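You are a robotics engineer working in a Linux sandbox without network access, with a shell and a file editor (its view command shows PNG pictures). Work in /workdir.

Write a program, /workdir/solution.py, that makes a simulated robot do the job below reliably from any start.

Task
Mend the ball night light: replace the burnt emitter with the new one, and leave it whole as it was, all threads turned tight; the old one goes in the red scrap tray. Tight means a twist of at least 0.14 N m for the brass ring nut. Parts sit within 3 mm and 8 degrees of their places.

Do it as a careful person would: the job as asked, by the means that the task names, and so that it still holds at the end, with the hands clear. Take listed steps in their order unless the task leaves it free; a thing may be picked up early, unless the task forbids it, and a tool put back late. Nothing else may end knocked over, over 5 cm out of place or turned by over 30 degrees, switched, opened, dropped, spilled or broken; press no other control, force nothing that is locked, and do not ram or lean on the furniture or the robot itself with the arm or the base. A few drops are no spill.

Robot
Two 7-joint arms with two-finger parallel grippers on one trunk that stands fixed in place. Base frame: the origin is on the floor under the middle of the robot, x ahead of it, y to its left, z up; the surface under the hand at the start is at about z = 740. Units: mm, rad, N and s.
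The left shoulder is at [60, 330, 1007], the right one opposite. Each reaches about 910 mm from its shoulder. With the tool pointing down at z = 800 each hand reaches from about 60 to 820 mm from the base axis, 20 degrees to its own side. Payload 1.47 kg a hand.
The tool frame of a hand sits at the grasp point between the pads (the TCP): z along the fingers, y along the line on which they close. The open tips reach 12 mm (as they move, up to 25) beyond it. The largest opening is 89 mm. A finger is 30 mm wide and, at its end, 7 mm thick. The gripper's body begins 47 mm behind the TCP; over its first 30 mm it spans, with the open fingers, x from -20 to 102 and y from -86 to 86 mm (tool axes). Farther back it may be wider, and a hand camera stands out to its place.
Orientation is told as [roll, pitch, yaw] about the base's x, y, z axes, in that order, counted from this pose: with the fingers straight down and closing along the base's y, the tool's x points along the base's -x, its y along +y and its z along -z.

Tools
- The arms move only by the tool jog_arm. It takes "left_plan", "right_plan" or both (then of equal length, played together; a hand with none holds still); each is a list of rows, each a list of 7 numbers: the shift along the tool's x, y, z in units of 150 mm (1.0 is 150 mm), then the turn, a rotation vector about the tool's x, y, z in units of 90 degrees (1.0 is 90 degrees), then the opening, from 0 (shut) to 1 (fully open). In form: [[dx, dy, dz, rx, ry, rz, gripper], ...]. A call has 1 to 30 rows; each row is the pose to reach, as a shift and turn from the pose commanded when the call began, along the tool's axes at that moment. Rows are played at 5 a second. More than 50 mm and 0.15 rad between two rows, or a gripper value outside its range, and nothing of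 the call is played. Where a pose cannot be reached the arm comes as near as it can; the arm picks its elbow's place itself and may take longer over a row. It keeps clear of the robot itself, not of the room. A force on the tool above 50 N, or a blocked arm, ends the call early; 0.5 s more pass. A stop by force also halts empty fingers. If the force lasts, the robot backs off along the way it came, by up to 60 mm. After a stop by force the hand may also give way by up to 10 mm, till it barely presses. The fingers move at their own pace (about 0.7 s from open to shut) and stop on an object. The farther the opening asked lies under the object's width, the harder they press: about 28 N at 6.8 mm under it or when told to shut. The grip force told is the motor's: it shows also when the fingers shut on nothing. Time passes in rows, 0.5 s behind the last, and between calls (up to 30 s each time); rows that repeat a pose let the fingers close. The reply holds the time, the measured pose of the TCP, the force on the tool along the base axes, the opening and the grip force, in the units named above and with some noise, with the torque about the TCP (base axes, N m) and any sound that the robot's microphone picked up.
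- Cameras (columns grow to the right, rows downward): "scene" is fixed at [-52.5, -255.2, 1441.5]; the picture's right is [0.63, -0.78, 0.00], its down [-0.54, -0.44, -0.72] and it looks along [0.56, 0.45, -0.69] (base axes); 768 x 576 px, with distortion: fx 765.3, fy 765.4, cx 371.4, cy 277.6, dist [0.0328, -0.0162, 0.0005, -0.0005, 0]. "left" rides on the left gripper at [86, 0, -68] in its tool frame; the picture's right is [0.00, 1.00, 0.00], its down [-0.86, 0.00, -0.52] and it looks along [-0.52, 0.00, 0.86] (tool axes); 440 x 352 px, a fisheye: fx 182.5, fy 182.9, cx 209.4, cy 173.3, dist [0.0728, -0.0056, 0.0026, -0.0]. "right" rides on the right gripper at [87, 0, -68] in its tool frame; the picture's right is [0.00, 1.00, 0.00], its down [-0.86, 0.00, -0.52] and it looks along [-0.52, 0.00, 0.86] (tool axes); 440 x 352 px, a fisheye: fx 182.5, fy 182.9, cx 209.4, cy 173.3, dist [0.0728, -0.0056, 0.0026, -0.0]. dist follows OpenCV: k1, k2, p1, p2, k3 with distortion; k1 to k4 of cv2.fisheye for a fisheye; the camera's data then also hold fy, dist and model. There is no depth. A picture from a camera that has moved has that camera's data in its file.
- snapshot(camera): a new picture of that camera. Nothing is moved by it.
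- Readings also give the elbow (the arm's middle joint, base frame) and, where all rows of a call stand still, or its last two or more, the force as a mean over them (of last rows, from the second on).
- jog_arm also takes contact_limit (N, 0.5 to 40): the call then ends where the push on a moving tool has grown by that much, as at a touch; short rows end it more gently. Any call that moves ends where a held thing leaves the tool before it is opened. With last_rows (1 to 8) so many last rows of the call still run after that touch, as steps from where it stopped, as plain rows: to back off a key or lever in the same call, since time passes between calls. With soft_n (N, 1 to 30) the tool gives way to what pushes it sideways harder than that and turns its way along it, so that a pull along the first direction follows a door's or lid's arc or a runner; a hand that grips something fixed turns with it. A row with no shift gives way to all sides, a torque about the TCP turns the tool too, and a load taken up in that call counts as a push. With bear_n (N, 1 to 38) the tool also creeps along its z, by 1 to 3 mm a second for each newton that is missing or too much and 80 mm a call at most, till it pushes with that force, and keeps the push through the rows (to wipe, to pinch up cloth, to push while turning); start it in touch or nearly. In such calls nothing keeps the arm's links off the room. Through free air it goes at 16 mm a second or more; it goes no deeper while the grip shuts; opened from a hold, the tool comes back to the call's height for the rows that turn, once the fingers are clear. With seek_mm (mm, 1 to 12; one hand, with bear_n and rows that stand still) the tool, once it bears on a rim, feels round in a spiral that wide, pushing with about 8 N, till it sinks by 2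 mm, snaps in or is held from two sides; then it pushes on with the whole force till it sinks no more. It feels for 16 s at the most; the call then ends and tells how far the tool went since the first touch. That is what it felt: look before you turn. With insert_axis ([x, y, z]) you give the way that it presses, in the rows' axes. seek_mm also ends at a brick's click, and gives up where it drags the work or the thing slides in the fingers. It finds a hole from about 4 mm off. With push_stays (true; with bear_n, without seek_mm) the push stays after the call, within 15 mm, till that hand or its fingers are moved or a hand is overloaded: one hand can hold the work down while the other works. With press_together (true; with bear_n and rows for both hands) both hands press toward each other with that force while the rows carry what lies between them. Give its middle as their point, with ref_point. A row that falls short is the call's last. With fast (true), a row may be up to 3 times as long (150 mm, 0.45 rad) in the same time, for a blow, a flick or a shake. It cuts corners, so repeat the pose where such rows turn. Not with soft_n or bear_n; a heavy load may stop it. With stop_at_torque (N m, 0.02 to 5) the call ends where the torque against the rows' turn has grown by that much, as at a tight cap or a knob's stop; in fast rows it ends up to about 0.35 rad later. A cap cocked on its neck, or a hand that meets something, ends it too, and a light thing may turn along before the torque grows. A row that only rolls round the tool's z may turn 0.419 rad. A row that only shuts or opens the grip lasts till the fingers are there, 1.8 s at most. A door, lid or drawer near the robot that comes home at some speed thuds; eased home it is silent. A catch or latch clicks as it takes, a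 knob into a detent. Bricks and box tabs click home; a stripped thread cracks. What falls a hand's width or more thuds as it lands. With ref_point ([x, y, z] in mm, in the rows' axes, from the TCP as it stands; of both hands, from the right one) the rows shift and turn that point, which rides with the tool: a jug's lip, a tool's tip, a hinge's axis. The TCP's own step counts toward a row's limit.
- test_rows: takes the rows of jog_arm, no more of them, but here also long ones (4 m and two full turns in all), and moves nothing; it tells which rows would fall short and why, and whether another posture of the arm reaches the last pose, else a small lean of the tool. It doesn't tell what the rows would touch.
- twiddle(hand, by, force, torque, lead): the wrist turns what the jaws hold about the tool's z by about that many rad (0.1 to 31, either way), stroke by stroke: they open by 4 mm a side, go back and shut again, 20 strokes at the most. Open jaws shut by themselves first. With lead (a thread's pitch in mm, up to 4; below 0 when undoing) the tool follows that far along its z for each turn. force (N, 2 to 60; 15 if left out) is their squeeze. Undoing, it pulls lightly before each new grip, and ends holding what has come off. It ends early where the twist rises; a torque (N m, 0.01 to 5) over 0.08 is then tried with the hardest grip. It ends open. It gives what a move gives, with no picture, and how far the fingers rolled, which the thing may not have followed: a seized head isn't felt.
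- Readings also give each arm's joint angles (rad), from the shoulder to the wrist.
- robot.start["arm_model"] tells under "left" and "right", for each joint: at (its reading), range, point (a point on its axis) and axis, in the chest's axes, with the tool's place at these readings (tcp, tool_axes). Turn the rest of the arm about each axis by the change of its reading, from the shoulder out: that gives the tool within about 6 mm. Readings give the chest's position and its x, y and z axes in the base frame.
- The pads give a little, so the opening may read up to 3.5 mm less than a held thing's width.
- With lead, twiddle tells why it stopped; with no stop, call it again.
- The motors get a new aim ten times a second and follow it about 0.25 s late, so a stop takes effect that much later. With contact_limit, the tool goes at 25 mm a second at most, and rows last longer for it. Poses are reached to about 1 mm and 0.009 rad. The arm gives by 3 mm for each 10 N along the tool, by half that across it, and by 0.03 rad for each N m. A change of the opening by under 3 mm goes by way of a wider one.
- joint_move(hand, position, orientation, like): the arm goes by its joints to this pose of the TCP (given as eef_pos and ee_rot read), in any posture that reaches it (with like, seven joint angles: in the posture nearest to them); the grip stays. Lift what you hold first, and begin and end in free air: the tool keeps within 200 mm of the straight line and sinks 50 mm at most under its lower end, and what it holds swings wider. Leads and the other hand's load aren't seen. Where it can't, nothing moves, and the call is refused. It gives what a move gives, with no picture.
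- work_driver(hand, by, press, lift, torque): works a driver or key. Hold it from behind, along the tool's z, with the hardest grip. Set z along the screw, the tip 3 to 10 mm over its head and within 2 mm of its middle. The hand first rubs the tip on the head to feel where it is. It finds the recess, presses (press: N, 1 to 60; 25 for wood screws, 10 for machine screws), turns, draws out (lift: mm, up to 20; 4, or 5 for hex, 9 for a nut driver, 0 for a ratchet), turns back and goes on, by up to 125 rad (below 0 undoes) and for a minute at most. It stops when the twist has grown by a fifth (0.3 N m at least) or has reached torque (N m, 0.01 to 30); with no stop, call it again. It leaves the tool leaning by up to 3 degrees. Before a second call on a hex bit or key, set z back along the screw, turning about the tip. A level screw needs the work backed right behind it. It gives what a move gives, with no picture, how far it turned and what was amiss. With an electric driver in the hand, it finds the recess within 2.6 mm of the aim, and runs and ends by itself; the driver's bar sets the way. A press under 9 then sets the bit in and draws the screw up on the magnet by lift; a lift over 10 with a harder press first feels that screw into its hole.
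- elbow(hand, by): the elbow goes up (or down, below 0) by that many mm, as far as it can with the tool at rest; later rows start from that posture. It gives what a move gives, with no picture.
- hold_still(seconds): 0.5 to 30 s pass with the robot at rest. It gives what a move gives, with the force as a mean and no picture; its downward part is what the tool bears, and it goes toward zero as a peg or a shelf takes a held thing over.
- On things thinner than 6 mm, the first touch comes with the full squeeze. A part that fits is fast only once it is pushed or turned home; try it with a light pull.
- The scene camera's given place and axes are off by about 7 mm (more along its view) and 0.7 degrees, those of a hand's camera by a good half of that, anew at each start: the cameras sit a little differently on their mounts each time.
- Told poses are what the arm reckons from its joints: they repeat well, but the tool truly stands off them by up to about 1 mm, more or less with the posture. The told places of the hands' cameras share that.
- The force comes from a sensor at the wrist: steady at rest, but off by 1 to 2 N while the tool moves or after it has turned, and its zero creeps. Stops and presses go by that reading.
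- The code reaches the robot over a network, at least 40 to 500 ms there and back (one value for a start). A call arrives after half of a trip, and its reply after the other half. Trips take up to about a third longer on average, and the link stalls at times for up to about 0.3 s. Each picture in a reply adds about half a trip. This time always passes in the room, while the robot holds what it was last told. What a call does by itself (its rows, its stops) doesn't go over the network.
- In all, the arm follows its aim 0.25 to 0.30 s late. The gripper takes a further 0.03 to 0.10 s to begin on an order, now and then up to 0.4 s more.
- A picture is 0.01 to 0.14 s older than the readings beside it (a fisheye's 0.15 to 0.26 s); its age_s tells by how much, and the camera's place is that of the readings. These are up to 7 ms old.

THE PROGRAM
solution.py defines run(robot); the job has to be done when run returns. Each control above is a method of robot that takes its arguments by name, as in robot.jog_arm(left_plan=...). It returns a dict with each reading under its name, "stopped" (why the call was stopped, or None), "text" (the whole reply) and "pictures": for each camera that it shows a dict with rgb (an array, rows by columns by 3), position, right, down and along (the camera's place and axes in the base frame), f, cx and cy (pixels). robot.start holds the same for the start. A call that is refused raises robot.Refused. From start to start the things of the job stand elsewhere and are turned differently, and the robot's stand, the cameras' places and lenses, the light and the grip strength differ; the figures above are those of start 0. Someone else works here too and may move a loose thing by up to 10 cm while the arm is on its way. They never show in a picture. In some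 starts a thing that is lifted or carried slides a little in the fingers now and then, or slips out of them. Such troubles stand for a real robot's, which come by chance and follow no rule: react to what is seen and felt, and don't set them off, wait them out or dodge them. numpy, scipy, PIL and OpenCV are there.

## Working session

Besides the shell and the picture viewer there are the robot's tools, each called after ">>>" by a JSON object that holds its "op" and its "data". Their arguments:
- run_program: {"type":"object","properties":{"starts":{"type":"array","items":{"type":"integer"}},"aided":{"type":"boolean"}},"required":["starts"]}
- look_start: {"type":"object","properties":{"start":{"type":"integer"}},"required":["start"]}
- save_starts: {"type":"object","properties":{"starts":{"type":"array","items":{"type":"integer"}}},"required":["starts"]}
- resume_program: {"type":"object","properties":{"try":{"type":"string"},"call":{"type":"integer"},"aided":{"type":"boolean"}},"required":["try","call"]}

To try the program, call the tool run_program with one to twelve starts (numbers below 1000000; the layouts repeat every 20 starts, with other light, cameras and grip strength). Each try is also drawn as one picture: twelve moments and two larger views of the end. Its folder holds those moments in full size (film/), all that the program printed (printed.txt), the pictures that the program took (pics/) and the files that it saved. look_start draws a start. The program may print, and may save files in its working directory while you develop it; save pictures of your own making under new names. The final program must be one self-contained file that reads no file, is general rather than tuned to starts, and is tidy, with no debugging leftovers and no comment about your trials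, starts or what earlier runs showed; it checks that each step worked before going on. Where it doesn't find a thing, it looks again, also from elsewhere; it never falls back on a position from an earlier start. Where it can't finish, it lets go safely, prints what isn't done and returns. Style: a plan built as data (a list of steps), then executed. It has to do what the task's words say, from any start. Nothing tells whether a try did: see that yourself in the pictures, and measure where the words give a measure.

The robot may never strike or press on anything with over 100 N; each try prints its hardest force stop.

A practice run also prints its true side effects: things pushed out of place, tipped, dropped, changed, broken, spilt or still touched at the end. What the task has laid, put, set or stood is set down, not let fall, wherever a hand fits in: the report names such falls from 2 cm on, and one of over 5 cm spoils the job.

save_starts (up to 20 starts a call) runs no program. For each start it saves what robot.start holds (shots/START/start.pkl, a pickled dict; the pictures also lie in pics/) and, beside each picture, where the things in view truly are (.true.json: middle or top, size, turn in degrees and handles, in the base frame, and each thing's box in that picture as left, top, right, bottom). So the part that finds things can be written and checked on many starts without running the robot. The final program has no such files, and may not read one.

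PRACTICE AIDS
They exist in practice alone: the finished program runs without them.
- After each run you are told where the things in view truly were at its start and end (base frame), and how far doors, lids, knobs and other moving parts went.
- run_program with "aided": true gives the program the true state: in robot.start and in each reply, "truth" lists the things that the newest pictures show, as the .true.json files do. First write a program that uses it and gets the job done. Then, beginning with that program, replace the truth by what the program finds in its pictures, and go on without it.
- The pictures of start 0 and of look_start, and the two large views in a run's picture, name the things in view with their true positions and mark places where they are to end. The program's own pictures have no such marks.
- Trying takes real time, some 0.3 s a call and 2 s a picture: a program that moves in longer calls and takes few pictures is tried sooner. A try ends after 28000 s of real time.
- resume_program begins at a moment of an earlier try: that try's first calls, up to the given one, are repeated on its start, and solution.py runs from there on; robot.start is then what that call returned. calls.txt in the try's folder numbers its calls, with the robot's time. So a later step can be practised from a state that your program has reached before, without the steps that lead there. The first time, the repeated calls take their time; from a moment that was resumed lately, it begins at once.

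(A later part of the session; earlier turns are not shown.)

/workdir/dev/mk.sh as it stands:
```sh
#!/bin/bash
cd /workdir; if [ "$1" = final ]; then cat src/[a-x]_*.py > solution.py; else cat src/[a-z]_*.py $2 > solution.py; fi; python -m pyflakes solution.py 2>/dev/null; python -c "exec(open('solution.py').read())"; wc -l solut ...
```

```bash
cd /workdir && cat src/f_job.py
```

```text
# ---------------------------------------------------------------------------- working

WIND = 1.3                  # how far the wrist is wound as a rule; it leaves room for a stroke
WINDS = np.arange(0.4, 5.5, 0.1)
STROKE = 4.1                # rad
THREAD = 3 * 2 * np.pi      # rad from tight to off
LEAD = 1.5 / (2 * np.pi)    # mm for each rad
TIGHT = 0.14                # N m
MOST_SLIDE = 18             # how far a part can sink in the fingers and still be held
AHEAD = np.array([450.0, 50.0, 1000.0])
LOOKOUTS = [((-60, -130), 1.0), ((-30, 90), 0.8), ((-120, -20), 0.5), ((-40, -80), 2.2), ((-40, 220), 1.8)]


class Job:
    def __init__(self, robot):
        self.robot, self.arm, self.bench = robot, Arm(robot, "left"), Bench()
        camera = robot.start["pictures"]["left"]
        offset = np.array([camera[k] for k in ("right", "down", "along")]) @ (camera["position"] - self.arm.position)
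        self.told_mount = self.mount = np.r_[offset, 0, 0, 0, 0]
        self.held = None
        self.in_hand = None         # the place of the gripped part, in tool axes
        self.grip_wind = self.grip_lean = 0.0
        self.undone = 0.0           # rad by which the nut stands off tight

    # ---- getting about and looking

    def travel(self, place, yaw=None, lean=None, opening=WIDE_OPEN):
        """Rise clear of everything and cross over to above a place."""
        arm = self.arm
        height = self.bench.top + 8 + (self.held.hold + MOST_SLIDE if self.held else TIP)
        if arm.aim[2] < height - 2:
            arm.move(at(arm.aim, height), step=15)
        arm.move(at(place, max(height, place[2])), arm.yaw_at(place, WIND) if yaw is None else yaw,
                 arm.lean_at(place) if lean is None else lean, opening=None if self.held else opening,
                 step=30, rest=1)

    def look(self):
        picture = self.robot.snapshot(camera="left")["pictures"]["left"]
        return View(picture, self.arm.position, self.arm.axes, self.arm.width, self.mount)

    def look_at(self, place, wind=WIND, beyond=50):
        """A view from nearly above; the TCP stands beyond the place, since the camera trails it."""
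        yaw = self.arm.yaw_at(place, wind)
        tcp = place + at(beyond * toward(yaw), 0)
        if self.bench.board:
            tcp[:2] -= max(self.bench.behind(tcp) + 25, 0) * self.bench.backward
        self.travel(self.arm.within(820, tcp), yaw)
        return self.look()

    def scan(self):
        """Wide views from one lookout after another."""
        for offset, wind in LOOKOUTS:
            middle = self.bench.board.middle if self.bench.board else AHEAD[:2]
            yield self.look_at(at(middle + offset, BOARD + 230), wind, beyond=0)

    def guesses(self, part, last_seen, allowed):
        """Places where a part may be: where it was last, then what looks like it from higher up."""
        if last_seen is not None:
            yield last_seen
            yield from find_spots(self.look_at(at(last_seen, BOARD + 180)), part, allowed)[:3]
        for view in self.scan():
            yield from find_spots(view, part, allowed)[:3]

    def find_lamp(self, opening=WIDE_OPEN):
        """Bring the hand over the lamp, and return the view from there."""
        bench = self.bench
        for guess in self.guesses(FOOT, bench.foot, bench.board.depth(TABLE_GRID) > 0):
            for _ in range(3):
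                self.travel(at(guess, BOARD), opening=opening)
                view, covers = self.look(), lamp_covers(at(guess, BOARD), bench.fitted)
                covers += [self.held.points(self.held_place)] if self.held else []
                place, match = fit_place(view, FOOT, at(guess, BOARD), 10, covers)
                if match < 0.6:
                    break
                if apart(place, guess) < 3:
                    bench.foot = place
                    return view
                guess = place
        raise Trouble("the lamp is not to be seen")

    def find_loose(self, part):
        """If a part stands off the lamp, update its place and return a view of it."""
        bench = self.bench
        if part not in bench.loose:
            return None
        allowed = ((bench.board.depth(TABLE_GRID) > -130) & (bench.behind(TABLE_GRID) < 15)
                   & (apart(TABLE_GRID, self.arm.shoulder) > 210) & bench.vacant(TABLE_GRID, part))
        for guess in self.guesses(part, bench.loose[part], allowed):
            for _ in range(3):
                guess = bench.grounded(guess)
                try:
                    view = self.look_at(guess)
                except OutOfReach:
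                    break
                place, match = fit_place(view, part, guess, 10)
                alike = match > 0.35 and shows_dome(view, place) if part is NEW else match > 0.7
                if not (alike and bench.vacant(place, part)):
                    break
                if np.linalg.norm(bench.grounded(place) - guess) < 4:
                    bench.loose[part] = place
                    bench.fitted.discard(part)
                    return view
                guess = place
        if part not in bench.fitted:
            raise Trouble(f"the {part.name} is not to be seen")
        return None

    def find_tray(self):
        """Update the tray's place, and return a view of it."""
        for view in chain([self.look_at(at(self.bench.tray.middle, BOARD + 100), beyond=70)], self.scan()):
            tray = tray_in(view)
            if tray:
                self.bench.tray = tray
                return view
        raise Trouble("the scrap tray is not to be seen")

    def take_stock(self):
        """Look whether everything is still where it was."""
        bench = self.bench
        if bench.tray:
            self.find_lamp()
            self.find_tray()
            for part, _ in bench.others(None):
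                if not (part is BURNT and bench.in_tray(part)):
                    self.find_loose(part)

    # ---- taking and leaving

    @property
    def held_place(self):
        return self.arm.position + self.arm.axes @ self.in_hand

    def grips(self, part):
        return -4 < self.arm.width - part.width < 3

    def roomiest_pose(self, part, place, opening, winds=WINDS, slides=(0,)):
        """The TCP, yaw and lean with which the fingers stand round a part and keep clear of the rest."""
        lean, obstacles = self.arm.lean_at(place), self.bench.obstacles(part, place)
        # Leaning fingers take the part near their lower corner.
        tip = place + (part.hold - TIP) * UP + np.linalg.norm(lean) * at(16 * toward(self.arm.bearing(place)), 11)

        def pose(wind, slide):
            yaw = self.arm.yaw_at(place, wind)
            return tip + tool_axes(yaw, lean) @ [slide, 0, -TIP], yaw, lean

        def merit(choice):
            tcp, yaw, _ = pose(*choice)
            gap = clearance(obstacles, tcp, tool_axes(yaw, lean), opening)
            return min(3 * gap, 2 + gap / 3, 5) - 0.4 * abs(choice[0] - WIND) - 0.5 * abs(choice[1])

        return pose(*max(product(winds, slides), key=merit))

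    def grip(self, part, place):
        """Shut the fingers on a part that stands between them."""
        arm = self.arm
        self.in_hand = (place - arm.position) @ arm.axes * [1, 0, 1]
        self.grip_wind, self.grip_lean = arm.yaw - arm.bearing(place), np.linalg.norm(arm.lean)
        arm.tare()
        arm.jog(opening=part.width - 8)
        if not self.grips(part):
            raise Trouble(f"the {part.name} is not between the fingers")

    def grip_fitted(self, part):
        self.find_lamp(part.width + 20)
        place = self.bench.seat(part) + (LEAD * min(self.undone, THREAD) if part is NUT else 0) * UP
        self.arm.descend(place + (part.hold - TIP) * UP - TIP * self.arm.axes[:, 2])
        self.bench.loose[part] = None       # in doubt until it is felt
        self.grip(part, place)
        del self.bench.loose[part]

    def comes_free(self):
        """Pull gently on what is gripped. If the whole lamp comes along, set it back."""
        start = self.arm.aim
        self.arm.move(start + 10 * UP, step=3, rest=1)
        free = self.arm.force[2] > -4.5
        if not free:
            self.arm.move(start, step=3)
        return free

    def lift(self, part):
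        if not self.comes_free():
            raise Trouble(f"the {part.name} does not come off")
        self.held = part
        self.bench.fitted.discard(part)
        self.bench.loose.pop(part, None)

    def pick(self, part, winds=WINDS):
        """Take up a loose part that has just been seen."""
        arm, place = self.arm, self.bench.loose[part]
        opening = part.width + np.clip(self.bench.room(place, part) - part.radius - 10, 10, 20)
        lean = np.linalg.norm(arm.lean_at(place))
        level_winds = [wind for wind in winds if lean * abs(np.sin(wind)) < 0.15] or [np.pi]
        slides = np.linspace(-10, 10, 11) * (1 - lean / MOST_LEAN) ** 2
        tcp, yaw, lean = self.roomiest_pose(part, place, opening, level_winds, slides)
        self.travel(tcp, yaw, lean, opening)
        try:
            arm.descend(tcp)
        except Trouble:
            for side in (1, -1):
                self.bench.shun(tcp + side * (opening / 2 + 5) * arm.axes[:, 1])
            raise
        self.grip(part, place)
        self.lift(part)

    def lower(self, place, yaw, lean):
        """Lower the held part onto a place, and tell how far above it the part came to rest."""
        tcp = place - tool_axes(yaw, lean) @ self.in_hand
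        self.travel(tcp, yaw, lean)
        above = self.arm.touch_down(tcp)
        if not self.grips(self.held):
            raise Trouble(f"the {self.held.name} has slipped out")
        return above

    def release(self, spread=18):
        self.arm.jog(opening=self.held.width + spread)
        self.held = None

    def set_down(self, place, yaw, lean, spread=18):
        if self.lower(place, yaw, lean) > MOST_SLIDE:
            raise Trouble("something lies in the way")
        self.bench.loose[self.held] = place
        self.release(spread)

    def put_aside(self):
        """Stand the held part on a bare place on the board."""
        arm, bench, part = self.arm, self.bench, self.held
        spot = bench.free_spot(part, arm.shoulder)
        winds = [self.grip_wind] if self.grip_lean > 0.02 else WINDS
        _, yaw, _ = self.roomiest_pose(part, spot, part.width + 20, winds)
        self.travel(spot, yaw)
        patch = apart(TABLE_GRID, spot) < part.radius + 8
        if self.look().shows("green", at(TABLE_GRID[patch], BOARD)).mean() < 0.95:
            bench.shun(spot)
            raise Trouble("something lies in the way")
        self.set_down(spot, yaw, arm.outward(spot, self.grip_lean))

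    def roll_ball(self, wind, angle):
        """Tip the ball, so that the side goes down which faces away from the camera when it is taken."""
        arm = self.arm
        self.find_loose(BALL)
        self.pick(BALL, [wind])
        place = self.bench.grounded(self.held_place)
        yaw, lean = arm.yaw_at(place, np.pi), arm.outward(place, angle)
        self.in_hand += BALL_MIDDLE * UP @ (arm.axes - tool_axes(yaw, lean))
        self.set_down(place, yaw, lean)

    def right_ball(self):
        """Roll the loose ball till its hole shows, and then till the hole is underneath."""
        for _ in range(6):
            self.lay_ready(BALL)
            place = self.bench.loose[BALL]
            contrast, x, y, z = max(darkest_spot(self.look_at(place, wind, beyond=-80), place)
                                    for wind in np.linspace(0.5, 5.7, 6))
            if contrast > 1.4:
                wind = (np.arctan2(y, x) - self.arm.bearing(place)) % (2 * np.pi)
                if not WINDS[0] < wind < WINDS[-1]:
                    self.roll_ball(QUARTER, 0)
                    wind = (wind + QUARTER) % (2 * np.pi)
                rolls = int(np.arccos(-z) / 0.8) + 1
                for number in range(rolls):
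                    self.roll_ball(np.pi if number else wind, np.arccos(-z) / rolls)
                return
            self.roll_ball(np.pi, MOST_LEAN)

    def recover(self):
        """After a failed step: put down what is held, or note that it is lost, and draw back."""
        arm, part = self.arm, self.held
        if part and self.grips(part):
            self.put_aside()
        elif part:
            self.bench.fitted.add(part)
            self.bench.loose[part] = self.bench.grounded(arm.position)
            self.held = None
        arm.jog(opening=arm.width + 6)
        arm.jog(at(arm.aim, max(arm.aim[2], AHEAD[2] if arm.cramped else self.bench.top + 40)), step=15, rest=1)
        if arm.cramped and arm.position[2] > AHEAD[2] - 30:
            arm.square_up(AHEAD, WIND)

    # ---- fitting

    def set_on(self, part, yaw=None):
        """Lower the held part onto the lamp, and tell how far above its seat it came to rest."""
        view = self.find_lamp()
        seen, match = fit_place(view, part, self.held_place, 8)
        if match > 0.75 and apart(seen, self.held_place) > 3.5:
            raise Trouble(f"the {part.name} has slid in the fingers")
        seat = self.bench.seat(part)
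        return self.lower(seat, self.arm.yaw if yaw is None else yaw, self.arm.lean_at(seat))

    @property
    def above_seat(self):
        return self.held_place[2] - self.bench.seat(self.held)[2]

    def leave_fitted(self, part):
        if self.above_seat > 3:
            raise Trouble(f"the {part.name} does not go home")
        self.bench.fitted.add(part)
        self.release()

    def feel(self, part, height, opening=4, force=None):
        """Check with the fingertips that a fitted part stands as high as it should; press it first if asked."""
        tcp = self.bench.seat(part) + (height + TIP) * UP
        self.travel(tcp + 12 * UP, opening=opening)
        self.arm.touch_down(tcp)
        if force:
            self.arm.press(force)
        above = self.arm.position[2] - tcp[2]
        self.arm.jog(self.arm.aim + 8 * UP)
        if abs(above) > 2.5:
            raise Trouble(f"the {part.name} does not sit right")

    def regrip_nut(self, yaw):
        """Let go of the nut, wind the wrist and take it again."""
        arm = self.arm
        place = self.bench.seat(NUT) + LEAD * np.clip(self.undone, 0, THREAD) * UP
        arm.jog(opening=NUT.width + 10)
        arm.jog(yaw=yaw)
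        arm.move(place + NUT.hold * UP, yaw, (0, 0), rest=1)
        self.grip(NUT, place)

    def turn_nut(self, angle, **how):
        """Turn the gripped nut along its thread, a positive angle undoing it; tell why it stopped early."""
        arm = self.arm
        start = arm.yaw
        stopped = arm.jog(arm.aim + LEAD * angle * UP, start + angle, **how)
        self.undone += arm.yaw - start
        return stopped

    def pull_tight(self):
        """Turn the nut on in small steps, each weighed at rest, and tell whether it has got tight."""
        self.regrip_nut(self.arm.yaw)
        twists = []
        while len(twists) < 2 or (len(twists) < 10 and max(twists[-2:]) > 0.06):
            self.turn_nut(-0.06, rest=2)
            twists.append(self.arm.twist)
            # A twist that stays level means that the whole lamp begins to turn.
            if twists[-1] > 1.5 * TIGHT or sum(twist > 1.2 * TIGHT for twist in twists) > 3:
                return True
        return False

    # ---- the steps of the plan

    def get_ready(self):
        Arm(self.robot, "right").raise_forearm(0.8)
        self.arm.square_up(AHEAD, WIND)

    def survey(self):
        """Find the board, the lamp and the tray, and learn from the lamp how the camera sits on the hand."""
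        bench, views, lamps = self.bench, [], []
        for view in self.scan():
            views.append(view)
            bench.board = oblong_round(green_share(views) > 0)
            if bench.board:
                lamps = find_spots(view, FOOT, bench.board.depth(TABLE_GRID) > 0) or lamps
                whole = abs(bench.board.half - BOARD_HALF).max() < 12
                if len(views) > 1 and whole and lamps and any(map(tray_in, views)):
                    break
        else:
            raise Trouble("the board with the lamp and the tray is not to be seen")
        views.append(self.look_at(at(lamps[0], BOARD + 150), 0.9, beyond=60))
        views += [self.look_at(at(lamps[0], BOARD), wind, beyond=0) for wind in (1, 5, 3)]
        self.mount, bench.foot = fit_mount(views, self.told_mount, lamps[0])
        green = green_share(views)
        bench.board = oblong_round(green > 0.3)
        bench.tray = next(filter(None, map(tray_in, views)), None)
        if not bench.tray:
            raise Trouble("the scrap tray is not to be seen")
        bench.clutter = (green < 0.3) & (bench.board.depth(TABLE_GRID) > 8) & (bench.room(TABLE_GRID, NEW) > 20)

    def lay_ready(self, part):
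        """See that a part stands flat on the board, in reach from straight above, and return a view of it."""
        self.take_off(part)
        view = self.find_loose(part)
        place = self.bench.loose[part]
        if self.bench.board.depth(place) > part.radius and not self.arm.lean_at(place).any():
            return view
        self.pick(part)
        self.put_aside()
        return self.find_loose(part)

    def take_off(self, part):
        if part in self.bench.fitted and not self.find_loose(part):
            self.grip_fitted(part)
            self.lift(part)
            self.put_aside()

    def draw_near(self):
        """Slide the lamp a little nearer if the upright hand hardly reaches it."""
        arm, foot = self.arm, self.bench.foot
        if arm.lean_at(foot).any():
            self.grip_fitted(NUT)
            self.bench.foot = arm.within(max(apart(foot, arm.shoulder) - 42, 690), foot)
            arm.jog(arm.aim + self.bench.foot - foot, step=3)
            arm.jog(opening=NUT.width + 18)

    def unscrew(self):
        if self.find_loose(NUT):
            return
        self.grip_fitted(NUT)
        start = self.arm.yaw
        for _ in range(10):
            if self.undone > THREAD + 1 and self.comes_free():
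                self.held = NUT
                self.bench.fitted.discard(NUT)
                self.put_aside()
                return
            self.arm.jog(self.arm.aim - 0.5 * UP)
            if self.turn_nut(STROKE / 2) or self.turn_nut(STROKE / 2):
                raise Trouble("the ring nut is stuck")
            self.regrip_nut(start)
        raise Trouble("the ring nut does not come off")

    def scrap(self, part):
        bench = self.bench
        if not bench.in_tray(part):
            if self.find_loose(part):
                self.pick(part)
            else:
                self.grip_fitted(part)
                self.lift(part)
            self.find_tray()
            place = self.arm.within(858, at(bench.tray.middle, TRAY_FLOOR))
            _, yaw, lean = self.roomiest_pose(part, place, part.width + 6)
            self.set_down(place + 15 * np.linalg.norm(lean) * UP, yaw, lean, spread=6)
        if self.find_tray().shows("red", bench.loose[part] + at(7 * circle(12), 9)).mean() > 0.7:
            self.find_loose(part)
        if not bench.in_tray(part):
            raise Trouble(f"the {part.name} is not in the tray")

    def plug_in(self, part):
        """Turn the emitter's square socket to suit the post, push it on till it snaps, and press it level."""
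        arm, bench = self.arm, self.bench
        self.take_off(part)
        self.find_lamp()
        post = post_turn(self.look_at(bench.foot, beyond=55), bench.foot)
        socket = socket_turn(self.lay_ready(part), bench.loose[part])
        self.pick(part)
        usual = arm.yaw_at(bench.foot, WIND + 0.4)
        self.set_on(part, usual + wrap(arm.yaw + np.angle(post / socket) / 4 - usual, QUARTER))
        arm.press(10)
        self.leave_fitted(part)
        self.feel(part, 10, opening=12, force=13)

    def lay_on(self, part):
        self.lay_ready(part)
        self.pick(part)
        self.set_on(part)
        self.leave_fitted(part)
        self.feel(part, part.height)

    def screw_on(self):
        arm, bench = self.arm, self.bench
        if self.find_loose(NUT):
            self.undone = THREAD
            self.lay_ready(NUT)
            self.pick(NUT)
            if self.set_on(NUT) > LEAD * THREAD + MOST_SLIDE:
                raise Trouble("the ring nut does not reach its thread")
            arm.press(3)
            bench.fitted.add(NUT)
            self.release(spread=10)
        else:
            self.grip_fitted(NUT)
        start = arm.yaw_at(bench.foot, WIND) + STROKE
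        for _ in range(14):
            self.regrip_nut(start)
            # The twist reading drifts as the wrist turns, so the thread's end gets a short stroke of its own.
            free = min(self.undone - 0.8, STROKE)
            if free > 0.3:
                resists = any(self.turn_nut(-free / 2, turn=0.14, stop_at_torque=0.12) for _ in range(2))
            else:
                resists = self.turn_nut(-1.0, turn=0.07, stop_at_torque=0.1)
            if resists and self.pull_tight():
                arm.jog(opening=NUT.width + 18)
                if self.undone < 1.5:
                    return
                self.unscrew()
                raise Trouble("the ring nut jams on its thread")
        raise Trouble("the ring nut does not get tight")

    def snap_on(self):
        self.lay_ready(BALL)
        self.pick(BALL)
        snaps = self.arm.snaps_heard
        self.set_on(BALL)
        self.arm.press(7)
        if self.arm.snaps_heard == snaps:
            if self.above_seat > 4:
                self.put_aside()
                self.right_ball()
            raise Trouble("the ball has not snapped on")
        self.leave_fitted(BALL)

    def withdraw(self):
        self.travel(at(self.arm.aim, self.bench.top + 100))


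PLAN = [
    ("get the arms ready", Job.get_ready),
    ("find the lamp and the tray", Job.survey),
    ("lay the new emitter ready", Job.lay_ready, NEW),
    ("take off the ball", Job.take_off, BALL),
    ("have the lamp within reach", Job.draw_near),
    ("unscrew the ring nut", Job.unscrew),
    ("take off the reflector", Job.take_off, REFLECTOR),
    ("take off the lens", Job.take_off, LENS),
    ("put the burnt emitter in the scrap tray", Job.scrap, BURNT),
    ("plug in the new emitter", Job.plug_in, NEW),
    ("put back the lens", Job.lay_on, LENS),
    ("put back the reflector", Job.lay_on, REFLECTOR),
    ("screw the ring nut tight", Job.screw_on),
    ("snap on the ball", Job.snap_on),
    ("take the hand clear", Job.withdraw),
]
ATTEMPTS = 6


def attempt(job, words, step, *parts):
    """Run a step until it works, putting things in order after each failure."""
    for number in range(ATTEMPTS):
        try:
            if number:
                job.recover()
                job.take_stock()
            step(job, *parts)
            return True
        except (Trouble, job.robot.Refused) as trouble:
            print(f"Could not {words}: {trouble}")
    return False


def run(robot):
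    job = Job(robot)
    for number, step in enumerate(PLAN):
        if not attempt(job, *step):
            attempt(job, "let go", Job.recover)
            print("Not done: " + "; ".join(words for words, *_ in PLAN[number:]))
            return
    print("The night light is mended.")
```

```bash
cd /workdir && dev/mk.sh final && cat src/d_see.py src/e_bench.py
```

```text
1216 solution.py
# ---------------------------------------------------------------------------- seeing

# Tests on log R/G and log B/G, counted from the board's green; that cancels light and colour cast.
COLOURS = {
    "green": lambda r, b: (r < 0.2) & (abs(b) < 0.2),
    "blue": lambda r, b: (r < 0.55) & (b > 0.32),
    "red": lambda r, b: (r > 0.6) & (r + b > 0.76),
    "yellow": lambda r, b: (r > 0.25) & (b < -0.38),
    "grey": lambda r, b: (r > 0.1) & (r < 0.6) & (abs(b + 0.13 * r - 0.22) < 0.12),
}


class View:
    """A picture from a hand's fisheye camera.

    The mount says how the camera sits on the hand: its offset from the TCP and its small turn
    against the told axes, both in camera axes, and the relative error of its focal length.
    """

    def __init__(self, picture, tcp, hand_axes, opening, mount):
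        self.picture, self.tcp = picture, tcp
        self.rgb = picture["rgb"].astype(np.float32)
        self.told_axes = Rotation.from_matrix([picture[k] for k in ("right", "down", "along")]).as_matrix()
        self.centre = np.array([picture["cx"], picture["cy"]])
        self.lens = [*picture["dist"][::-1], 1]
        self.set_mount(mount)
        self.smooth = cv2.GaussianBlur(self.rgb, None, 0.9)
        hues = self.hue(self.smooth[::3, ::3]).reshape(-1, 2)
        greens = hues[(hues[:, 0] < -0.14) & (hues[:, 1] < -0.07)]
        self.green = np.median(greens, axis=0) if len(greens) > 100 else np.float32([-0.32, -0.22])
        self.free = np.zeros(self.rgb.shape[:2], np.uint8)
        cv2.circle(self.free, self.centre.astype(int).tolist(), int(1.17 * picture["f"]), 1, -1)
        for x0, x1, y0, y1, z in hand_blocks(opening)[:-1]:
            block = np.mgrid[x0:x1:3j, y0:y1:3j, -50:z:3j].reshape(3, -1).T
            for side in (1, -1):
                pixels = self.project(tcp + block * [1, side, 1] @ hand_axes.T)
                cv2.fillConvexPoly(self.free, cv2.convexHull(pixels.astype(np.int32)), 0)

    def set_mount(self, mount):
        self.origin = self.tcp + mount[:3] @ self.told_axes
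        self.axes = Rotation.from_rotvec(mount[3:6]).as_matrix() @ self.told_axes
        self.focal = (1 + mount[6]) * np.array([self.picture["f"], self.picture["fy"]])

    def project(self, points):
        local = (points - self.origin) @ self.axes.T
        off = np.linalg.norm(local[..., :2], axis=-1, keepdims=True) + 1e-9
        angle = np.arctan2(off, local[..., 2:])
        return self.centre + self.focal * local[..., :2] * angle * np.polyval(self.lens, angle ** 2) / off

    def rays(self, pixels):
        plane = (pixels - self.centre) / self.focal
        angle = off = np.linalg.norm(plane, axis=-1, keepdims=True) + 1e-9
        for _ in range(6):
            angle = off / np.polyval(self.lens, angle ** 2)
        return np.hstack([plane * np.sin(angle) / off, np.cos(angle)]) @ self.axes

    def sample(self, points, image=None):
        """The colours at an array of points, and which of them are in sight past the hand."""
        shape = points.shape[:-1]
        pixels = self.project(points).astype(np.float32).reshape(shape[0], -1, 2)
        colours = cv2.remap(self.rgb if image is None else image, pixels, None, cv2.INTER_CUBIC).clip(0)
        return colours.reshape(*shape, 3), cv2.remap(self.free, pixels, None, cv2.INTER_NEAREST).reshape(shape) > 0

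    @staticmethod
    def hue(colours):
        return np.log((colours[..., ::2] + 2) / (colours[..., 1:2] + 2))

    def shows(self, colour, points):
        """Which of the points are seen in that colour."""
        colours, in_sight = self.sample(points, self.smooth)
        return in_sight & COLOURS[colour](*np.moveaxis(self.hue(colours) - self.green, -1, 0))


class Outline:
    """The outline that a convex cloud of points shows in a view, in a plane across the line of sight."""

    def __init__(self, view, cloud):
        self.view, self.middle = view, cloud.mean(axis=0)
        self.range = np.linalg.norm(self.middle - view.origin)
        self.pixel = self.range / view.focal[0]
        self.sight = unit(self.middle - view.origin)
        across = unit(np.cross(view.axes[1], self.sight))
        self.plane = np.array([across, np.cross(self.sight, across)])
        self.hull = cv2.convexHull(self.pierce(cloud - view.origin).astype(np.float32), returnPoints=False)
        self.corners = self.pierce(cloud[self.hull[:, 0]] - view.origin)

    def pierce(self, rays):
        return self.range * (rays @ self.plane.T) / (rays @ self.sight).clip(1e-6)[:, None]

    def outside(self, rays):
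        """By how many mm each ray passes outside."""
        normals = circle(120).T
        return (self.pierce(rays) @ normals - (self.corners @ normals).max(axis=0)).max(axis=1)

    def trace(self, count=60):
        """Points spread evenly along it, with the directions along it and outward."""
        loop = np.vstack([self.corners, self.corners[:1]])
        run = np.r_[0, np.cumsum(np.linalg.norm(np.diff(loop, axis=0), axis=1))]
        points = np.column_stack([np.interp(np.arange(count) * run[-1] / count, run, c) for c in loop.T])
        along = unit(np.roll(points, -1, axis=0) - np.roll(points, 1, axis=0))
        return self.middle + points @ self.plane, along @ self.plane, along[:, ::-1] * [1, -1] @ self.plane


@dataclass
class Edges:
    """Where an outline was found in a picture."""
    pixels: np.ndarray
    strength: np.ndarray
    match: float        # share of the visible outline that lies on a clear edge


ANY_CONTRAST = np.array([[0.25, 0.5, 0.25], [2, -2, 0], [0, -1.5, 1.5]])
BLUE_TO_GREEN = np.array([0.125, 1.75, -1.375])


def find_edges(view, cloud, play, covers=(), blue=False):
    """Slide the cloud's outline by up to `play` mm onto the picture's edges; None if out of sight."""
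    outline = Outline(view, cloud)
    points, along, outward = outline.trace()
    shown = view.sample(points)[1] & view.sample(points + 2 * outline.pixel * outward)[1]
    for cover in covers:
        shown &= Outline(view, cover).outside(points - view.origin) > 2
    if shown.mean() < 0.3:
        return None
    points, along, outward = points[shown], along[shown], outward[shown]
    fine = outline.pixel / 4
    half = int(play / fine) + 16
    offsets = np.arange(-half, half + 1) * fine
    strips = points[:, None] + outward[:, None] * offsets[:, None]
    colours = np.mean([view.sample(strips + k * outline.pixel * along[:, None])[0] for k in (-1.2, 0, 1.2)], axis=0)
    slope = 4 * gaussian_filter1d(np.sqrt(colours + 8), 2.5, axis=1, order=1)
    edge = (slope @ BLUE_TO_GREEN).clip(0) if blue else np.linalg.norm(slope @ ANY_CONTRAST.T, axis=2)
    each = np.arange(len(points))
    shifts = np.mgrid[-play:play:2 * fine, -play:play:2 * fine].reshape(2, -1).T
    shifts = shifts[np.linalg.norm(shifts, axis=1) <= play] @ outline.plane
    trials = np.rint(shifts @ outward.T / fine).astype(int) + half
    best = trials[np.tanh(edge / 0.6)[each, trials].mean(axis=1).argmax()]
    peak = (edge * (abs(np.arange(len(offsets)) - best[:, None]) <= 7)).argmax(axis=1)
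    clear = (abs(peak - best) <= 4) & (edge[each, peak] > 2.5 * np.median(edge[each, best + 15]))
    return Edges(view.project(strips[each, peak]), np.tanh(edge[each, peak] / 0.6), clear.mean())


def misfit(view, cloud, edges):
    """How far the edges lie off the cloud's outline, in weighted pixels."""
    outline = Outline(view, cloud)
    return edges.strength * outline.outside(view.rays(edges.pixels)) / outline.pixel


def fit_shape(view, shape, guess, play, covers=(), blue=False):
    """The numbers near the guess for which shape(numbers) suits the picture, and how well it does."""
    for reach in (play, min(play, 3)):
        edges = find_edges(view, shape(guess), reach, covers, blue)
        if edges is None:
            return guess, 0.0
        guess = guess + least_squares(lambda change: misfit(view, shape(guess + change), edges),
                                      np.zeros(len(guess)), loss="soft_l1", f_scale=0.4, max_nfev=15).x
    return guess, edges.match


def fit_place(view, part, guess, play, covers=()):
    """Where an upright part stands near the guess, and how well its outline suits the picture."""
    cloud = part.points(guess[2] * UP)
    xy, match = fit_shape(view, lambda xy: cloud + at(xy, 0), guess[:2], play, covers, blue=part is FOOT)
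    return at(xy, guess[2]), match


def lamp_covers(foot, parts):
    return [part.points(foot + part.seat * UP) for part in parts]


def fit_mount(views, told, foot):
    """The camera mount and the lamp's place with which all views of the whole lamp agree."""
    doubt = np.array([1, 1, 1.3, 0.0023, 0.0023, 0.0023, 0.0025])

    def clouds(state):
        return lamp_covers(at(state[7:], BOARD), (FOOT, BALL, NUT, REFLECTOR))

    def errors(state):
        solids = clouds(state)
        for view in views:
            view.set_mount(state)
        return np.concatenate([misfit(view, solids[k], edges) for view, k, edges in found]
                              + [(state[:7] - told) / doubt])

    best = np.r_[told, foot[:2]]
    for play in (14, 4, 2):
        solids = clouds(best)
        found = [(view, 0, find_edges(view, solids[0], play, solids[1:], blue=True)) for view in views]
        found += [(view, 1, find_edges(view, solids[1], play)) for view in views]
        found = [entry for entry in found if entry[2] and entry[2].match > 0.25]
        if len(found) < len(views):
            raise Trouble("the lamp's outline does not show")
        best = least_squares(errors, best, loss="soft_l1", f_scale=0.4, x_scale=np.r_[doubt, 1, 1], max_nfev=12).x
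        left_over = np.median(abs(errors(best)))
    if left_over > 0.5:
        raise Trouble("the views of the lamp do not agree")
    return best[:7], at(best[7:], BOARD)


CELL = 2.0
TABLE_GRID = np.mgrid[100:950:CELL, -450:550:CELL].transpose(1, 2, 0)


def disc(radius):
    """A filter that takes the mean over a disc of grid cells."""
    cells = cv2.getStructuringElement(cv2.MORPH_ELLIPSE, [2 * round(radius / CELL) + 1] * 2)
    return cells.astype(np.float32) / cells.sum()


@dataclass
class Oblong:
    """A rectangle on the level; its yaw is that of the long sides."""
    middle: np.ndarray
    yaw: float
    half: np.ndarray

    @property
    def sides(self):
        return toward(np.array([self.yaw, self.yaw + QUARTER]))

    def depth(self, places):
        """How far inside the places lie."""
        return (self.half - abs((np.asarray(places)[..., :2] - self.middle) @ self.sides.T)).min(axis=-1)

    def border(self, count):
        spokes = circle(count)
        return self.middle + (self.half * spokes / abs(spokes).max(axis=1, keepdims=True)) @ self.sides


def oblong_round(mask):
    """The smallest rectangle round the largest patch in a mask over the table, or None."""
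    mask = cv2.morphologyEx(mask.astype(np.uint8), cv2.MORPH_OPEN, np.ones((5, 5)))
    patches = cv2.findContours(mask.T.copy(), cv2.RETR_EXTERNAL, cv2.CHAIN_APPROX_SIMPLE)[0]
    if not patches:
        return None
    middle, size, angle = cv2.minAreaRect(max(patches, key=cv2.contourArea))
    return Oblong(TABLE_GRID[0, 0] + CELL * np.array(middle), np.radians(angle) + QUARTER * (size[1] > size[0]),
                  CELL * np.array([max(size), min(size)]) / 2)


def green_share(views):
    """For each cell of the table, in what share of the views that have it in sight it is green."""
    cells = at(TABLE_GRID, BOARD)
    return sum(view.shows("green", cells) for view in views) / sum(view.sample(cells)[1] for view in views).clip(1)


def tray_in(view):
    """The scrap tray, or None where it is not in plain sight."""
    tray = oblong_round(view.shows("red", at(TABLE_GRID, TRAY_RIM - 1)) & view.shows("red", at(TABLE_GRID, TRAY_FLOOR)))
    if tray is None or abs(tray.half - TRAY_HALF).max() > 6.5:
        return None
    return Oblong(tray.middle, tray.yaw, TRAY_HALF)


def find_spots(view, part, allowed):
    """Places within the allowed mask that show the part's colour and outline, the likeliest first."""
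    mask = view.shows(part.colour, at(TABLE_GRID, BOARD + np.mean(part.rings, axis=0)[1])).astype(np.float32)
    inner, outer = (cv2.filter2D(mask, -1, disc(part.radius + extra)) for extra in (0, 12))
    share = (part.radius / (part.radius + 12)) ** 2
    score = allowed * (inner - outer) / (1 - share)
    fits = []
    while score.max() > 0.2 and len(fits) < 8:
        spot = TABLE_GRID[np.unravel_index(score.argmax(), score.shape)]
        score[apart(TABLE_GRID, spot) < part.radius + 12] = 0
        fits.append(fit_place(view, part, at(spot, BOARD), 0.7 * part.height))
    return [place for place, match in sorted(fits, key=lambda fit: -fit[1]) if match > 0.4]


def shows_dome(view, place):
    """Whether the yellow dome of a sound emitter is to be seen."""
    return view.shows("yellow", place + at(1.5 * circle(12), 12)).mean() > 0.6


def darkest_spot(view, place):
    """How many times darker than both its sides the ball's darkest spot is, and its direction from the middle."""
    middle = place + BALL_MIDDLE * UP
    spokes = unit(BALL.points(place) - middle)
    facing = spokes @ unit(view.origin - middle)
    light = view.sample(middle + BALL.radius * spokes, view.smooth)[0].mean(axis=1) + 10
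    spots = spokes[facing > 0.5]
    sides = (abs(spots @ spokes.T - 0.9) < 0.03) & (abs(spots[:, 2:] - spokes[:, 2]) < 0.1) & (facing > 0.25)
    contrast = np.where(sides, light, light.max()).min(axis=1) / light[facing > 0.5]
    contrast -= spots[:, 2].clip(0)     # the hand's shadow may dim the top
    return contrast.max(), *spots[contrast.argmax()]


def post_turn(view, foot):
    """The yaw of the square post's faces, as a phasor of four times that angle."""
    patch = np.mgrid[-11:11.1:0.25, -11:11.1:0.25].transpose(1, 2, 0)
    light = np.sqrt(view.sample(foot + at(patch, FOOT.height - 2))[0][..., 2] + 8)
    slope_x, slope_y = np.gradient(cv2.GaussianBlur(light, None, 1.5))
    slope = (slope_x + 1j * slope_y)[apart(patch, (0, 0)) < 10]
    return np.sum(abs(slope) ** 2 * np.exp(4j * np.angle(slope))) / np.sum(abs(slope) ** 2)


def socket_turn(view, place):
    """The yaw of the four dots that mark an emitter's socket faces, as a phasor like the post's."""
    angles = np.arange(72) * 2 * np.pi / 72
    rings = place + at(np.linspace(7.3, 9.3, 5)[:, None, None] * toward(angles), 10)
    light = np.log(view.sample(rings)[0].mean(axis=(0, 2)) + 4)
    dips = (np.minimum(np.roll(light, 4), np.roll(light, -4)) - light).clip(0)
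    return np.sum(dips ** 2 * np.exp(4j * angles)) / (np.sum(dips ** 2) + 0.02)


# ---------------------------------------------------------------------------- knowing

class Bench:
    """Where things are. A part whose whereabouts are in doubt is listed both as fitted and as loose."""

    def __init__(self):
        self.board = self.tray = self.foot = None
        self.clutter = None     # mask of the cells on the board where something else is in the way
        self.fitted = {BURNT, LENS, REFLECTOR, NUT, BALL}
        self.loose = {NEW: None}

    @property
    def top(self):
        return BOARD + max(part.seat + part.height for part in {FOOT, *self.fitted})

    def seat(self, part):
        return self.foot + part.seat * UP

    def grounded(self, place):
        """The place on the surface that lies under it."""
        if apart(place, self.foot) < FOOT.radius:
            return at(place, BOARD + FOOT.rings[-1][1])
        if self.tray.depth(place) > 0:
            return at(place, TRAY_FLOOR)
        return at(place, BOARD if self.board.depth(place) > -4 else TABLE)

    @property
    def backward(self):
        """The way across the board, toward the leaflet that leans behind it."""
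        return self.board.sides[1] * np.sign(self.board.sides[1, 0])

    def behind(self, places):
        """How far behind the board the places lie."""
        return (places[..., :2] - self.board.middle) @ self.backward - self.board.half[1]

    def in_tray(self, part):
        return part not in self.fitted and self.tray.depth(self.loose[part]) > 10

    def others(self, part):
        return [(other, place) for other, place in self.loose.items() if other is not part and place is not None]

    def vacant(self, places, part):
        """Whether neither the lamp's neck nor another part is known to stand at the places."""
        return np.min([apart(places, place) for _, place in [(FOOT, self.foot), *self.others(part)]], axis=0) > 20

    def shun(self, place):
        self.clutter |= apart(TABLE_GRID, place) < 8

    def obstacles(self, part, near):
        """Points on everything near a place but that part."""
        rims = [Oblong(self.tray.middle, self.tray.yaw, TRAY_HALF - wall).border(90) for wall in (0, 5)]
        border, cells = self.board.border(600), TABLE_GRID[::2, ::2]
        leaflet = [at(border[self.behind(border) > -1] + (25 + rise / 2) * self.backward, TABLE + rise)
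                   for rise in range(20, 160, 30)]
        points = np.vstack([FOOT.points(self.foot), self.foot + at(20 * circle(36), self.top - BOARD),
                            at(np.vstack(rims), TRAY_RIM), at(TABLE_GRID[self.clutter], BOARD + 6),
                            at(border, BOARD), at(cells[self.board.depth(cells) > 0], BOARD), *leaflet,
                            *(other.points(place) for other, place in self.others(part))])
        return points[(apart(points, near) < 130) & (points[:, 2] > near[2])]

    def room(self, places, part):
        """How far the places lie from everything but that part."""
        gaps = [apart(places, place) - other.radius for other, place in [(FOOT, self.foot), *self.others(part)]]
        return np.min([*gaps, -self.tray.depth(places)], axis=0)

    def free_spot(self, part, shoulder):
        """A place to put the part aside: beside the lamp, in easy reach, with room for the hand."""
        reach, room, depth = apart(TABLE_GRID, shoulder), self.room(TABLE_GRID, part), self.board.depth(TABLE_GRID)
        bare = CELL * distance_transform_edt(~self.clutter)
        usable = (np.min([room, depth, bare], axis=0) > part.radius + 10) & (reach > 300) & (reach < 690)
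        if not usable.any():
            raise Trouble("there is no room on the board")
        cost = (apart(TABLE_GRID, self.foot) + 0.4 * abs(reach - min(apart(self.foot, shoulder), 600))
                + 10 * (65 - room).clip(0) + 3 * (50 - bare).clip(0) + 2 * (60 - depth).clip(0))
        return at(TABLE_GRID[usable][cost[usable].argmin()], BOARD)
```

```bash
cd /workdir && diff dev/final_030.py solution.py; cat src/y_log.py src/z_tail.py; ls; ls runs 2>/dev/null | tail -30
```

```text
28a29,32
> class OutOfReach(Trouble):
>     """The arm has fallen short of a pose."""
> 
> 
133a138
>         self.zero_force, self.zero_twist = np.zeros(3), 0.0
151a157,160
>     def force(self):
>         return self.read("ft_force") - self.zero_force
> 
>     @property
153c162,166
<         return self.read("wrist_torque")[2]
---
>         return self.read("wrist_torque")[2] - self.zero_twist
> 
>     def tare(self):
>         """Count loads from the present reading, since the sensor's zero shifts as the wrist turns."""
>         self.zero_force, self.zero_twist = self.read("ft_force"), self.read("wrist_torque")[2]
235c248
<         raise Trouble(f"the {self.name} arm does not reach {np.round(to)}")
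---
>         raise OutOfReach(f"the {self.name} arm does not reach {np.round(to)}")
245a259
>         self.tare()
258,259c272,273
<         self.jog(rest=9, bear_n=force)
<         self.aim = self.position - GIVE * self.read("ft_force")
---
>         self.jog(rest=9, bear_n=force + max(float(self.zero_force[2]), 0))
>         self.aim = self.position - GIVE * self.force
754c768,771
<                 view = self.look_at(guess)
---
>                 try:
>                     view = self.look_at(guess)
>                 except OutOfReach:
>                     break
817a835
>         arm.tare()
834c852
<         free = self.arm.read("ft_force")[2] > -4
---
>         free = self.arm.force[2] > -4.5
972c990
<         """Let go of the nut, wind the wrist and take it again; return the twist read with empty fingers."""
---
>         """Let go of the nut, wind the wrist and take it again."""
978d995
<         idle = arm.twist
980d996
<         return idle
992c1008
<         idle = self.regrip_nut(self.arm.yaw)
---
>         self.regrip_nut(self.arm.yaw)
996c1012
<             twists.append(self.arm.twist - idle)
---
>             twists.append(self.arm.twist)
1062c1078
<         for stroke in range(10):
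---
>         for _ in range(10):
1068,1069d1083
<             if stroke:
<                 self.regrip_nut(start)
1072a1087
>             self.regrip_nut(start)


import json, traceback, time
class Spy:
    """dev only: logs every call"""
    def __init__(s, robot):
        s.r = robot; s.start = robot.start; s.Refused = robot.Refused; s.k = 0; s.T = {}; s.last = robot.start
        s.f = open('log.txt', 'w'); s.j = open('snaps.jsonl', 'w'); s.upd(robot.start); s.tag = ''; s.extra = {}
    def say(s, *a): print(*a, file=s.f, flush=True)
    def upd(s, r):
        t = r.get('truth') or []
        if isinstance(t, dict): t = t.get('things', [])
        s.seen = {}
        for x in t:
            if 'centre' in x:
                n = x['name'].split()[-1] if 'emitter' not in x['name'] else x['name'].split()[0]
                v = [*x['centre'], x['yaw'], x['tilt'], x['foot_top_z'][0]]
                if s.T.get(n) != v and s.k: s.say('      T', n, *[int(q) for q in v])
                s.T[n] = v; s.seen[n] = v
    def __getattr__(s, f):
        def call(**kw):
            import sys
            fr = sys._getframe(1); st = []
            while fr and len(st) < 14 and fr.f_code.co_name != 'run': st.append(fr.f_code.co_name); fr = fr.f_back
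            st = '/'.join(x for x in st[::-1] if x not in ('call', 'jog', 'execute', 'attempt', 'att', 'g', 'move', 'look', '<genexpr>', '<listcomp>'))
            try: r = getattr(s.r, f)(**kw)
            except Exception as e: s.k += 1; s.say(s.k, f, 'REFUSED', e); raise
            s.k += 1
            if f == 'snapshot':
                s.say(s.k, 'snap', s.tag, st); s.upd(r); n = kw['camera']
                print(json.dumps({'k': s.k, 'cam': n, 'tag': s.tag or st, 'tcp': list(s.last.get(n + '_eef_pos', [])), 'rot': list(s.last.get(n + '_ee_rot', [])), 'w': s.last.get(n + '_grip_width'), 'T': s.T, 'seen': list(s.seen), **s.extra}), file=s.j, flush=True); s.tag = ''
            elif f != 'test_rows':
                n = kw.get('hand') or ('left' if 'left_plan' in kw else 'right'); s.last = r
                ex = [l[:110] for l in r['text'].split('\n') if l and not l.startswith(('left', 'right', 'chest', 'clock'))]
                o = {k: (round(v, 2) if isinstance(v, float) else v) for k, v in kw.items() if 'plan' not in k and k not in ('hand', 'position', 'orientation', 'like')}
                c = lambda v: ','.join('%g' % x for x in v)
                s.say(s.k, st, '' if f == 'jog_arm' else f, n[0], 't%g' % r['clock'], c(r[n + '_eef_pos']), 'r', c(r[n + '_ee_rot']), 'F', c(r[n + '_ft_force']), 'Tz', r[n + '_wrist_torque'][2], 'w', r[n + '_grip_width'], 'g', r[n + '_grasp_force'], 'j7', ','.join('%.1f' % q for q in r[n + '_joint angles']), o or '', ex or '')
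            else: s.say(s.k, 'test', r['text'][:200])
            return r
        return call


import pickle, zlib, base64
_run = run
def run(robot):
    import builtins
    S = Spy(robot); G = globals(); np.set_printoptions(precision=1, suppress=True, linewidth=200)
    def show(v):
        if isinstance(v, Part): return v.name.split()[0]
        if isinstance(v, (complex, np.complexfloating)): return '%.1fdeg|%.2f' % (np.degrees(np.angle(v)) / 4, abs(v))
        if isinstance(v, (float, np.floating)): return '%.2f' % v
        if isinstance(v, (tuple, list)): return ' '.join(show(x) for x in v[:7])
        if isinstance(v, np.ndarray): return str(v) if v.size < 10 and v.ndim < 2 else '%dx%s' % (len(v), (100 * v.mean(0)).astype(int)) if v.ndim == 2 and v.shape[1] == 3 and len(v) else ''
        if isinstance(v, Oblong): return '%s %.0f %s' % (v.middle, np.degrees(v.yaw), v.half)
        return str(v) if v is None or isinstance(v, (bool, np.bool_, int, str)) else ''
    def logged(f):
        def g(*a, **k):
            r = f(*a, **k); S.say('    #', f.__name__, show(a[:3]), '->', show(r)); return r
        return g
    for n in LOGGED:
        if '.' in n: c, m = n.split('.'); setattr(G[c], m, logged(getattr(G[c], m)))
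        else: G[n] = logged(G[n])
    _look = Job.look
    def look(self): S.extra = {'mount': list(self.mount)}; return _look(self)
    Job.look = look
    _att = attempt
    def att(job, words, *a):
        S.say('##', words); b = job.bench
        pickle.dump({'k': S.k, 'words': words, 'job': {k: v for k, v in job.__dict__.items() if k in ('mount', 'told_mount', 'undone')},
            'board': b.board and b.board.__dict__, 'tray': b.tray and b.tray.__dict__, 'foot': b.foot, 'clutter': b.clutter, 'fitted': [p.name for p in b.fitted], 'loose': {p.name: v for p, v in b.loose.items()},
            'start': {'arm_model': S.start['arm_model'], 'pictures': {'left': {k: v for k, v in S.start['pictures']['left'].items() if k != 'rgb'}}}}, open('state_%03d.pkl' % S.k, 'wb'))
        return _att(job, words, *a)
    G['attempt'] = att
    def pr(*a, **k):
        if k: return builtins.print(*a, **k)
        S.say('## !!', *a); builtins.print(str(a[0])[:90])
    G['print'] = pr
    try:
        if 'STATE' in G:
            st = pickle.loads(zlib.decompress(base64.b64decode(G['STATE']))); P = {p.name: p for p in G.values() if isinstance(p, Part)}
            S.start = {**robot.start, **st['start']}; S.k = st['k']
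            if 'left_eef_pos' not in S.start: S.start.update({k: v for k, v in S.hold_still(seconds=0.5).items() if k != 'pictures'})
            job = Job(S); job.__dict__.update(st['job']); b = job.bench
            b.board, b.tray, b.foot, b.clutter = Oblong(**st['board']), Oblong(**st['tray']), st['foot'], st['clutter']
            b.fitted = {P[n] for n in st['fitted']}; b.loose = {P[n]: v for n, v in st['loose'].items()}
            if 'experiment' in G: G['experiment'](job, S)
            else:
                for step in PLAN[[s[0] for s in PLAN].index(st['words']):][:G['STEPS']]:
                    if not att(job, *step): break
        else: _run(S)
    except Exception: S.say(traceback.format_exc()); builtins.print(traceback.format_exc()[-200:])
    S.snapshot(camera='left'); S.snapshot(camera='scene')
LOGGED = ['fit_place', 'find_spots', 'tray_in', 'fit_mount', 'post_turn', 'socket_turn', 'shows_dome', 'darkest_spot', 'Job.roomiest_pose', 'Arm.touch_down']
dev
pics
runs
shots
solution.py
src
start0
028_start92
028_start94
029_start112
029_start132
029_start80
029_start82
029_start83
029_start84
029_start85
029_start86
029_start87
029_start88
029_start93
029_start96
030_start114
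030_start152
030_start61
030_start62
030_start67
030_start89
030_start90
030_start91
030_start95
030_start97
030_start98
030_start99
031_start89
032_start89
033_start89
034_start114
```

```bash
cd /workdir && ls runs/030_start90 runs/030_start90/pics | head -120; cat runs/030_start90/printed.txt; cat runs/030_start114/printed.txt; cat dev/mont.py; head -c 1500 runs/030_start90/calls.txt
```

```text
runs/030_start90:
calls.txt
film
film.png
pics
printed.txt
solution.py

runs/030_start90/pics:
000_left.json
000_left.png
000_right.json
000_right.png
000_scene.json
000_scene.png
005_left.json
005_left.png
007_left.json
007_left.png
010_left.json
010_left.png
012_left.json
012_left.png
015_left.json
015_left.png
017_left.json
017_left.png
020_left.json
020_left.png
022_left.json
022_left.png
024_left.json
024_left.png
034_left.json
034_left.png
043_left.json
043_left.png
045_left.json
045_left.png
053_left.json
053_left.png
062_left.json
062_left.png
111_left.json
111_left.png
119_left.json
119_left.png
126_left.json
126_left.png
134_left.json
134_left.png
141_left.json
141_left.png
149_left.json
149_left.png
155_left.json
155_left.png
163_left.json
163_left.png
166_left.json
166_left.png
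168_left.json
168_left.png
170_left.json
170_left.png
178_left.json
178_left.png
196_left.json
196_left.png
206_left.json
206_left.png
208_left.json
208_left.png
210_left.json
210_left.png
212_left.json
212_left.png
215_left.json
215_left.png
217_left.json
217_left.png
219_left.json
219_left.png
226_left.json
226_left.png
238_left.json
238_left.png
246_left.json
246_left.png
258_left.json
258_left.png
260_left.json
260_left.png
267_left.json
267_left.png
328_left.json
328_left.png
335_left.json
335_left.png
Could not put back the lens: stopped in row 5 (left hand): the held thing left the tool; the commanded pose is now the measured one
The night light is mended.
Could not lay the new emitter ready: the left arm does not reach [ 245. -262.  886.]
The night light is mended.
import sys, cv2, numpy as np
# usage: mont.py dir cols scale [crop x0,y0,x1,y1] names...
d,cols,k=sys.argv[1],int(sys.argv[2]),float(sys.argv[3]); names=sys.argv[4:]
crop=None
if ',' in names[0]: crop=[int(v) for v in names[0].split(',')]; names=names[1:]
ims=[]
for n in names:
    im=cv2.imread(f'{d}/{n}.png')
    if crop: im=im[crop[1]:crop[3],crop[0]:crop[2]]
    im=cv2.resize(im,None,fx=k,fy=k,interpolation=cv2.INTER_CUBIC)
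    im=(255*(im/255.)**0.8).astype(np.uint8)
    cv2.putText(im,n,(5,20),0,0.7,(0,255,255),2); ims.append(im)
h=max(i.shape[0] for i in ims); w=max(i.shape[1] for i in ims)
ims=[np.pad(i,((0,h-i.shape[0]),(0,w-i.shape[1]),(0,0))) for i in ims]
while len(ims)%cols: ims.append(ims[0]*0)
cv2.imwrite('/tmp/a.png',np.vstack([np.hstack(ims[i:i+cols]) for i in range(0,len(ims),cols)]))
1 1.7 s joint_move
2 3.5 s joint_move
3 5.4 s jog_arm
4 5.5 s snapshot
5 8.3 s jog_arm
6 8.5 s snapshot
7 10.5 s jog_arm
8 10.6 s snapshot
9 12.1 s jog_arm
10 12.3 s snapshot
11 19.0 s jog_arm
12 19.1 s snapshot
13 23.0 s jog_arm
14 23.1 s snapshot
15 28.6 s jog_arm
16 28.8 s snapshot
17 30.9 s jog_arm
18 31.0 s snapshot
19 32.2 s jog_arm
20 32.3 s snapshot
21 33.7 s jog_arm
22 39.4 s jog_arm
23 41.2 s jog_arm
24 42.9 s jog_arm
25 45.5 s jog_arm
26 49.1 s jog_arm
27 49.3 s snapshot
28 50.4 s jog_arm
29 56.1 s jog_arm
30 58.9 s jog_arm
31 60.0 s jog_arm
32 62.3 s jog_arm
33 64.0 s jog_arm
34 64.2 s snapshot
35 66.3 s jog_arm
36 66.4 s snapshot
37 69.2 s jog_arm
38 70.7 s jog_arm
39 72.4 s jog_arm
40 73.7 s jog_arm
41 75.3 s jog_arm
42 75.4 s snapshot
43 76.6 s jog_arm
44 81.0 s jog_arm
45 83.8 s jog_arm
46 84.9 s jog_arm
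47 86.6 s jog_arm
48 88.2 s jog_arm
49 88.4 s snapshot
50 91.7 s jog_arm
51 93.9 s jog_arm
52 94.8 s jog_arm
53 98.5 s jog_arm
54 102.1 s jog_arm
55 103.2 s jog_arm
56 106.1 s jog_arm
57 107.2 s jog_arm
58 108.7 s jog_arm
59 109.6 s jog_arm
60 113.3 s jog_arm
61 117.0 s jog_arm
62 118.1 s jog_arm
63 120.9 s jog_arm
64 122.0 s jog_arm
65 123.6 s jog_arm
66 124.5 s jog_arm
67 128.1 s jog_arm
68 131.8 s jog_arm
69 132.8 s jog_arm
70 135.7 s jog_arm
71 136.8 s jog_arm
72 138.3 s jog_arm
73 139.2 s jog_arm
74 142.9 s jog_arm
75 146.5 s jog_arm
76 148.0 s jog_arm
77 150.9 s jog_arm
78 151.9 s jog_arm
79 153.5 s jog_arm
80 154.4 s jog_arm
81 158.0 s jog_arm
82 161.7 
```

```bash
cd /workdir && dev/mk.sh final && export OMP_NUM_THREADS=1; nproc; time (seq 0 19 | xargs -P2 -I{} python dev/fake.py {} {} 0.012) 2>&1 | cut -c1-200 | tail -80
```

```text
1216 solution.py
1
1 1 OK 501 302 48 1 3  [] 
0 0 OK 482 299 50 1 7  [] 
3 3 OK 484 288 42 1 2  [] 
2 2 OK 514 318 56 1 4  [] 
5 5 OK 488 295 44 1 1  [] 
4 4 OK 632 411 99 3 4  [] 
6 6 OK 475 287 40 1 1  [] 
7 7 OK 546 344 64 4 7  [] 
9 9 OK 464 279 40 1 3  [] 
8 8 OK 697 471 115 5 10  [] 
10 10 OK 487 282 36 0 1  [] 
11 11 OK 471 281 37 1 2  [] 
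12 12 OK 529 313 46 1 3  [] 
13 13 OK 595 380 74 3 6  [] 
14 14 OK 515 306 44 1 6  [] 
15 15 OK 461 278 40 1 2  [] 
16 16 OK 453 270 35 0 3  [] 
17 17 OK 488 307 51 2 3  [] 
18 18 OK 465 286 44 1 3  [] 
19 19 OK 454 268 34 0 1  [] 
real	1m20.494s
user	2m29.010s
sys	0m2.963s
```

```bash
cd /workdir && python dev/mont.py runs/030_start90/pics 4 2.2 130,80,290,260 134_left 149_left 196_left 206_left 212_left 215_left 217_left 219_left 226_left 238_left 246_left 258_left && cp /tmp/a.png /tmp/b.png; ls runs/030_start114/pics | grep png | head -24; python dev/mont.py runs/030_start114/pics 4 1 $(ls runs/030_start114/pics | grep left.png | sed -n 2,17p | sed 's/.png//')
```

```text
000_left.png
000_right.png
000_scene.png
005_left.png
007_left.png
009_left.png
012_left.png
015_left.png
017_left.png
020_left.png
022_left.png
037_left.png
039_left.png
042_left.png
044_left.png
053_left.png
062_left.png
064_left.png
072_left.png
081_left.png
128_left.png
136_left.png
143_left.png
151_left.png
```

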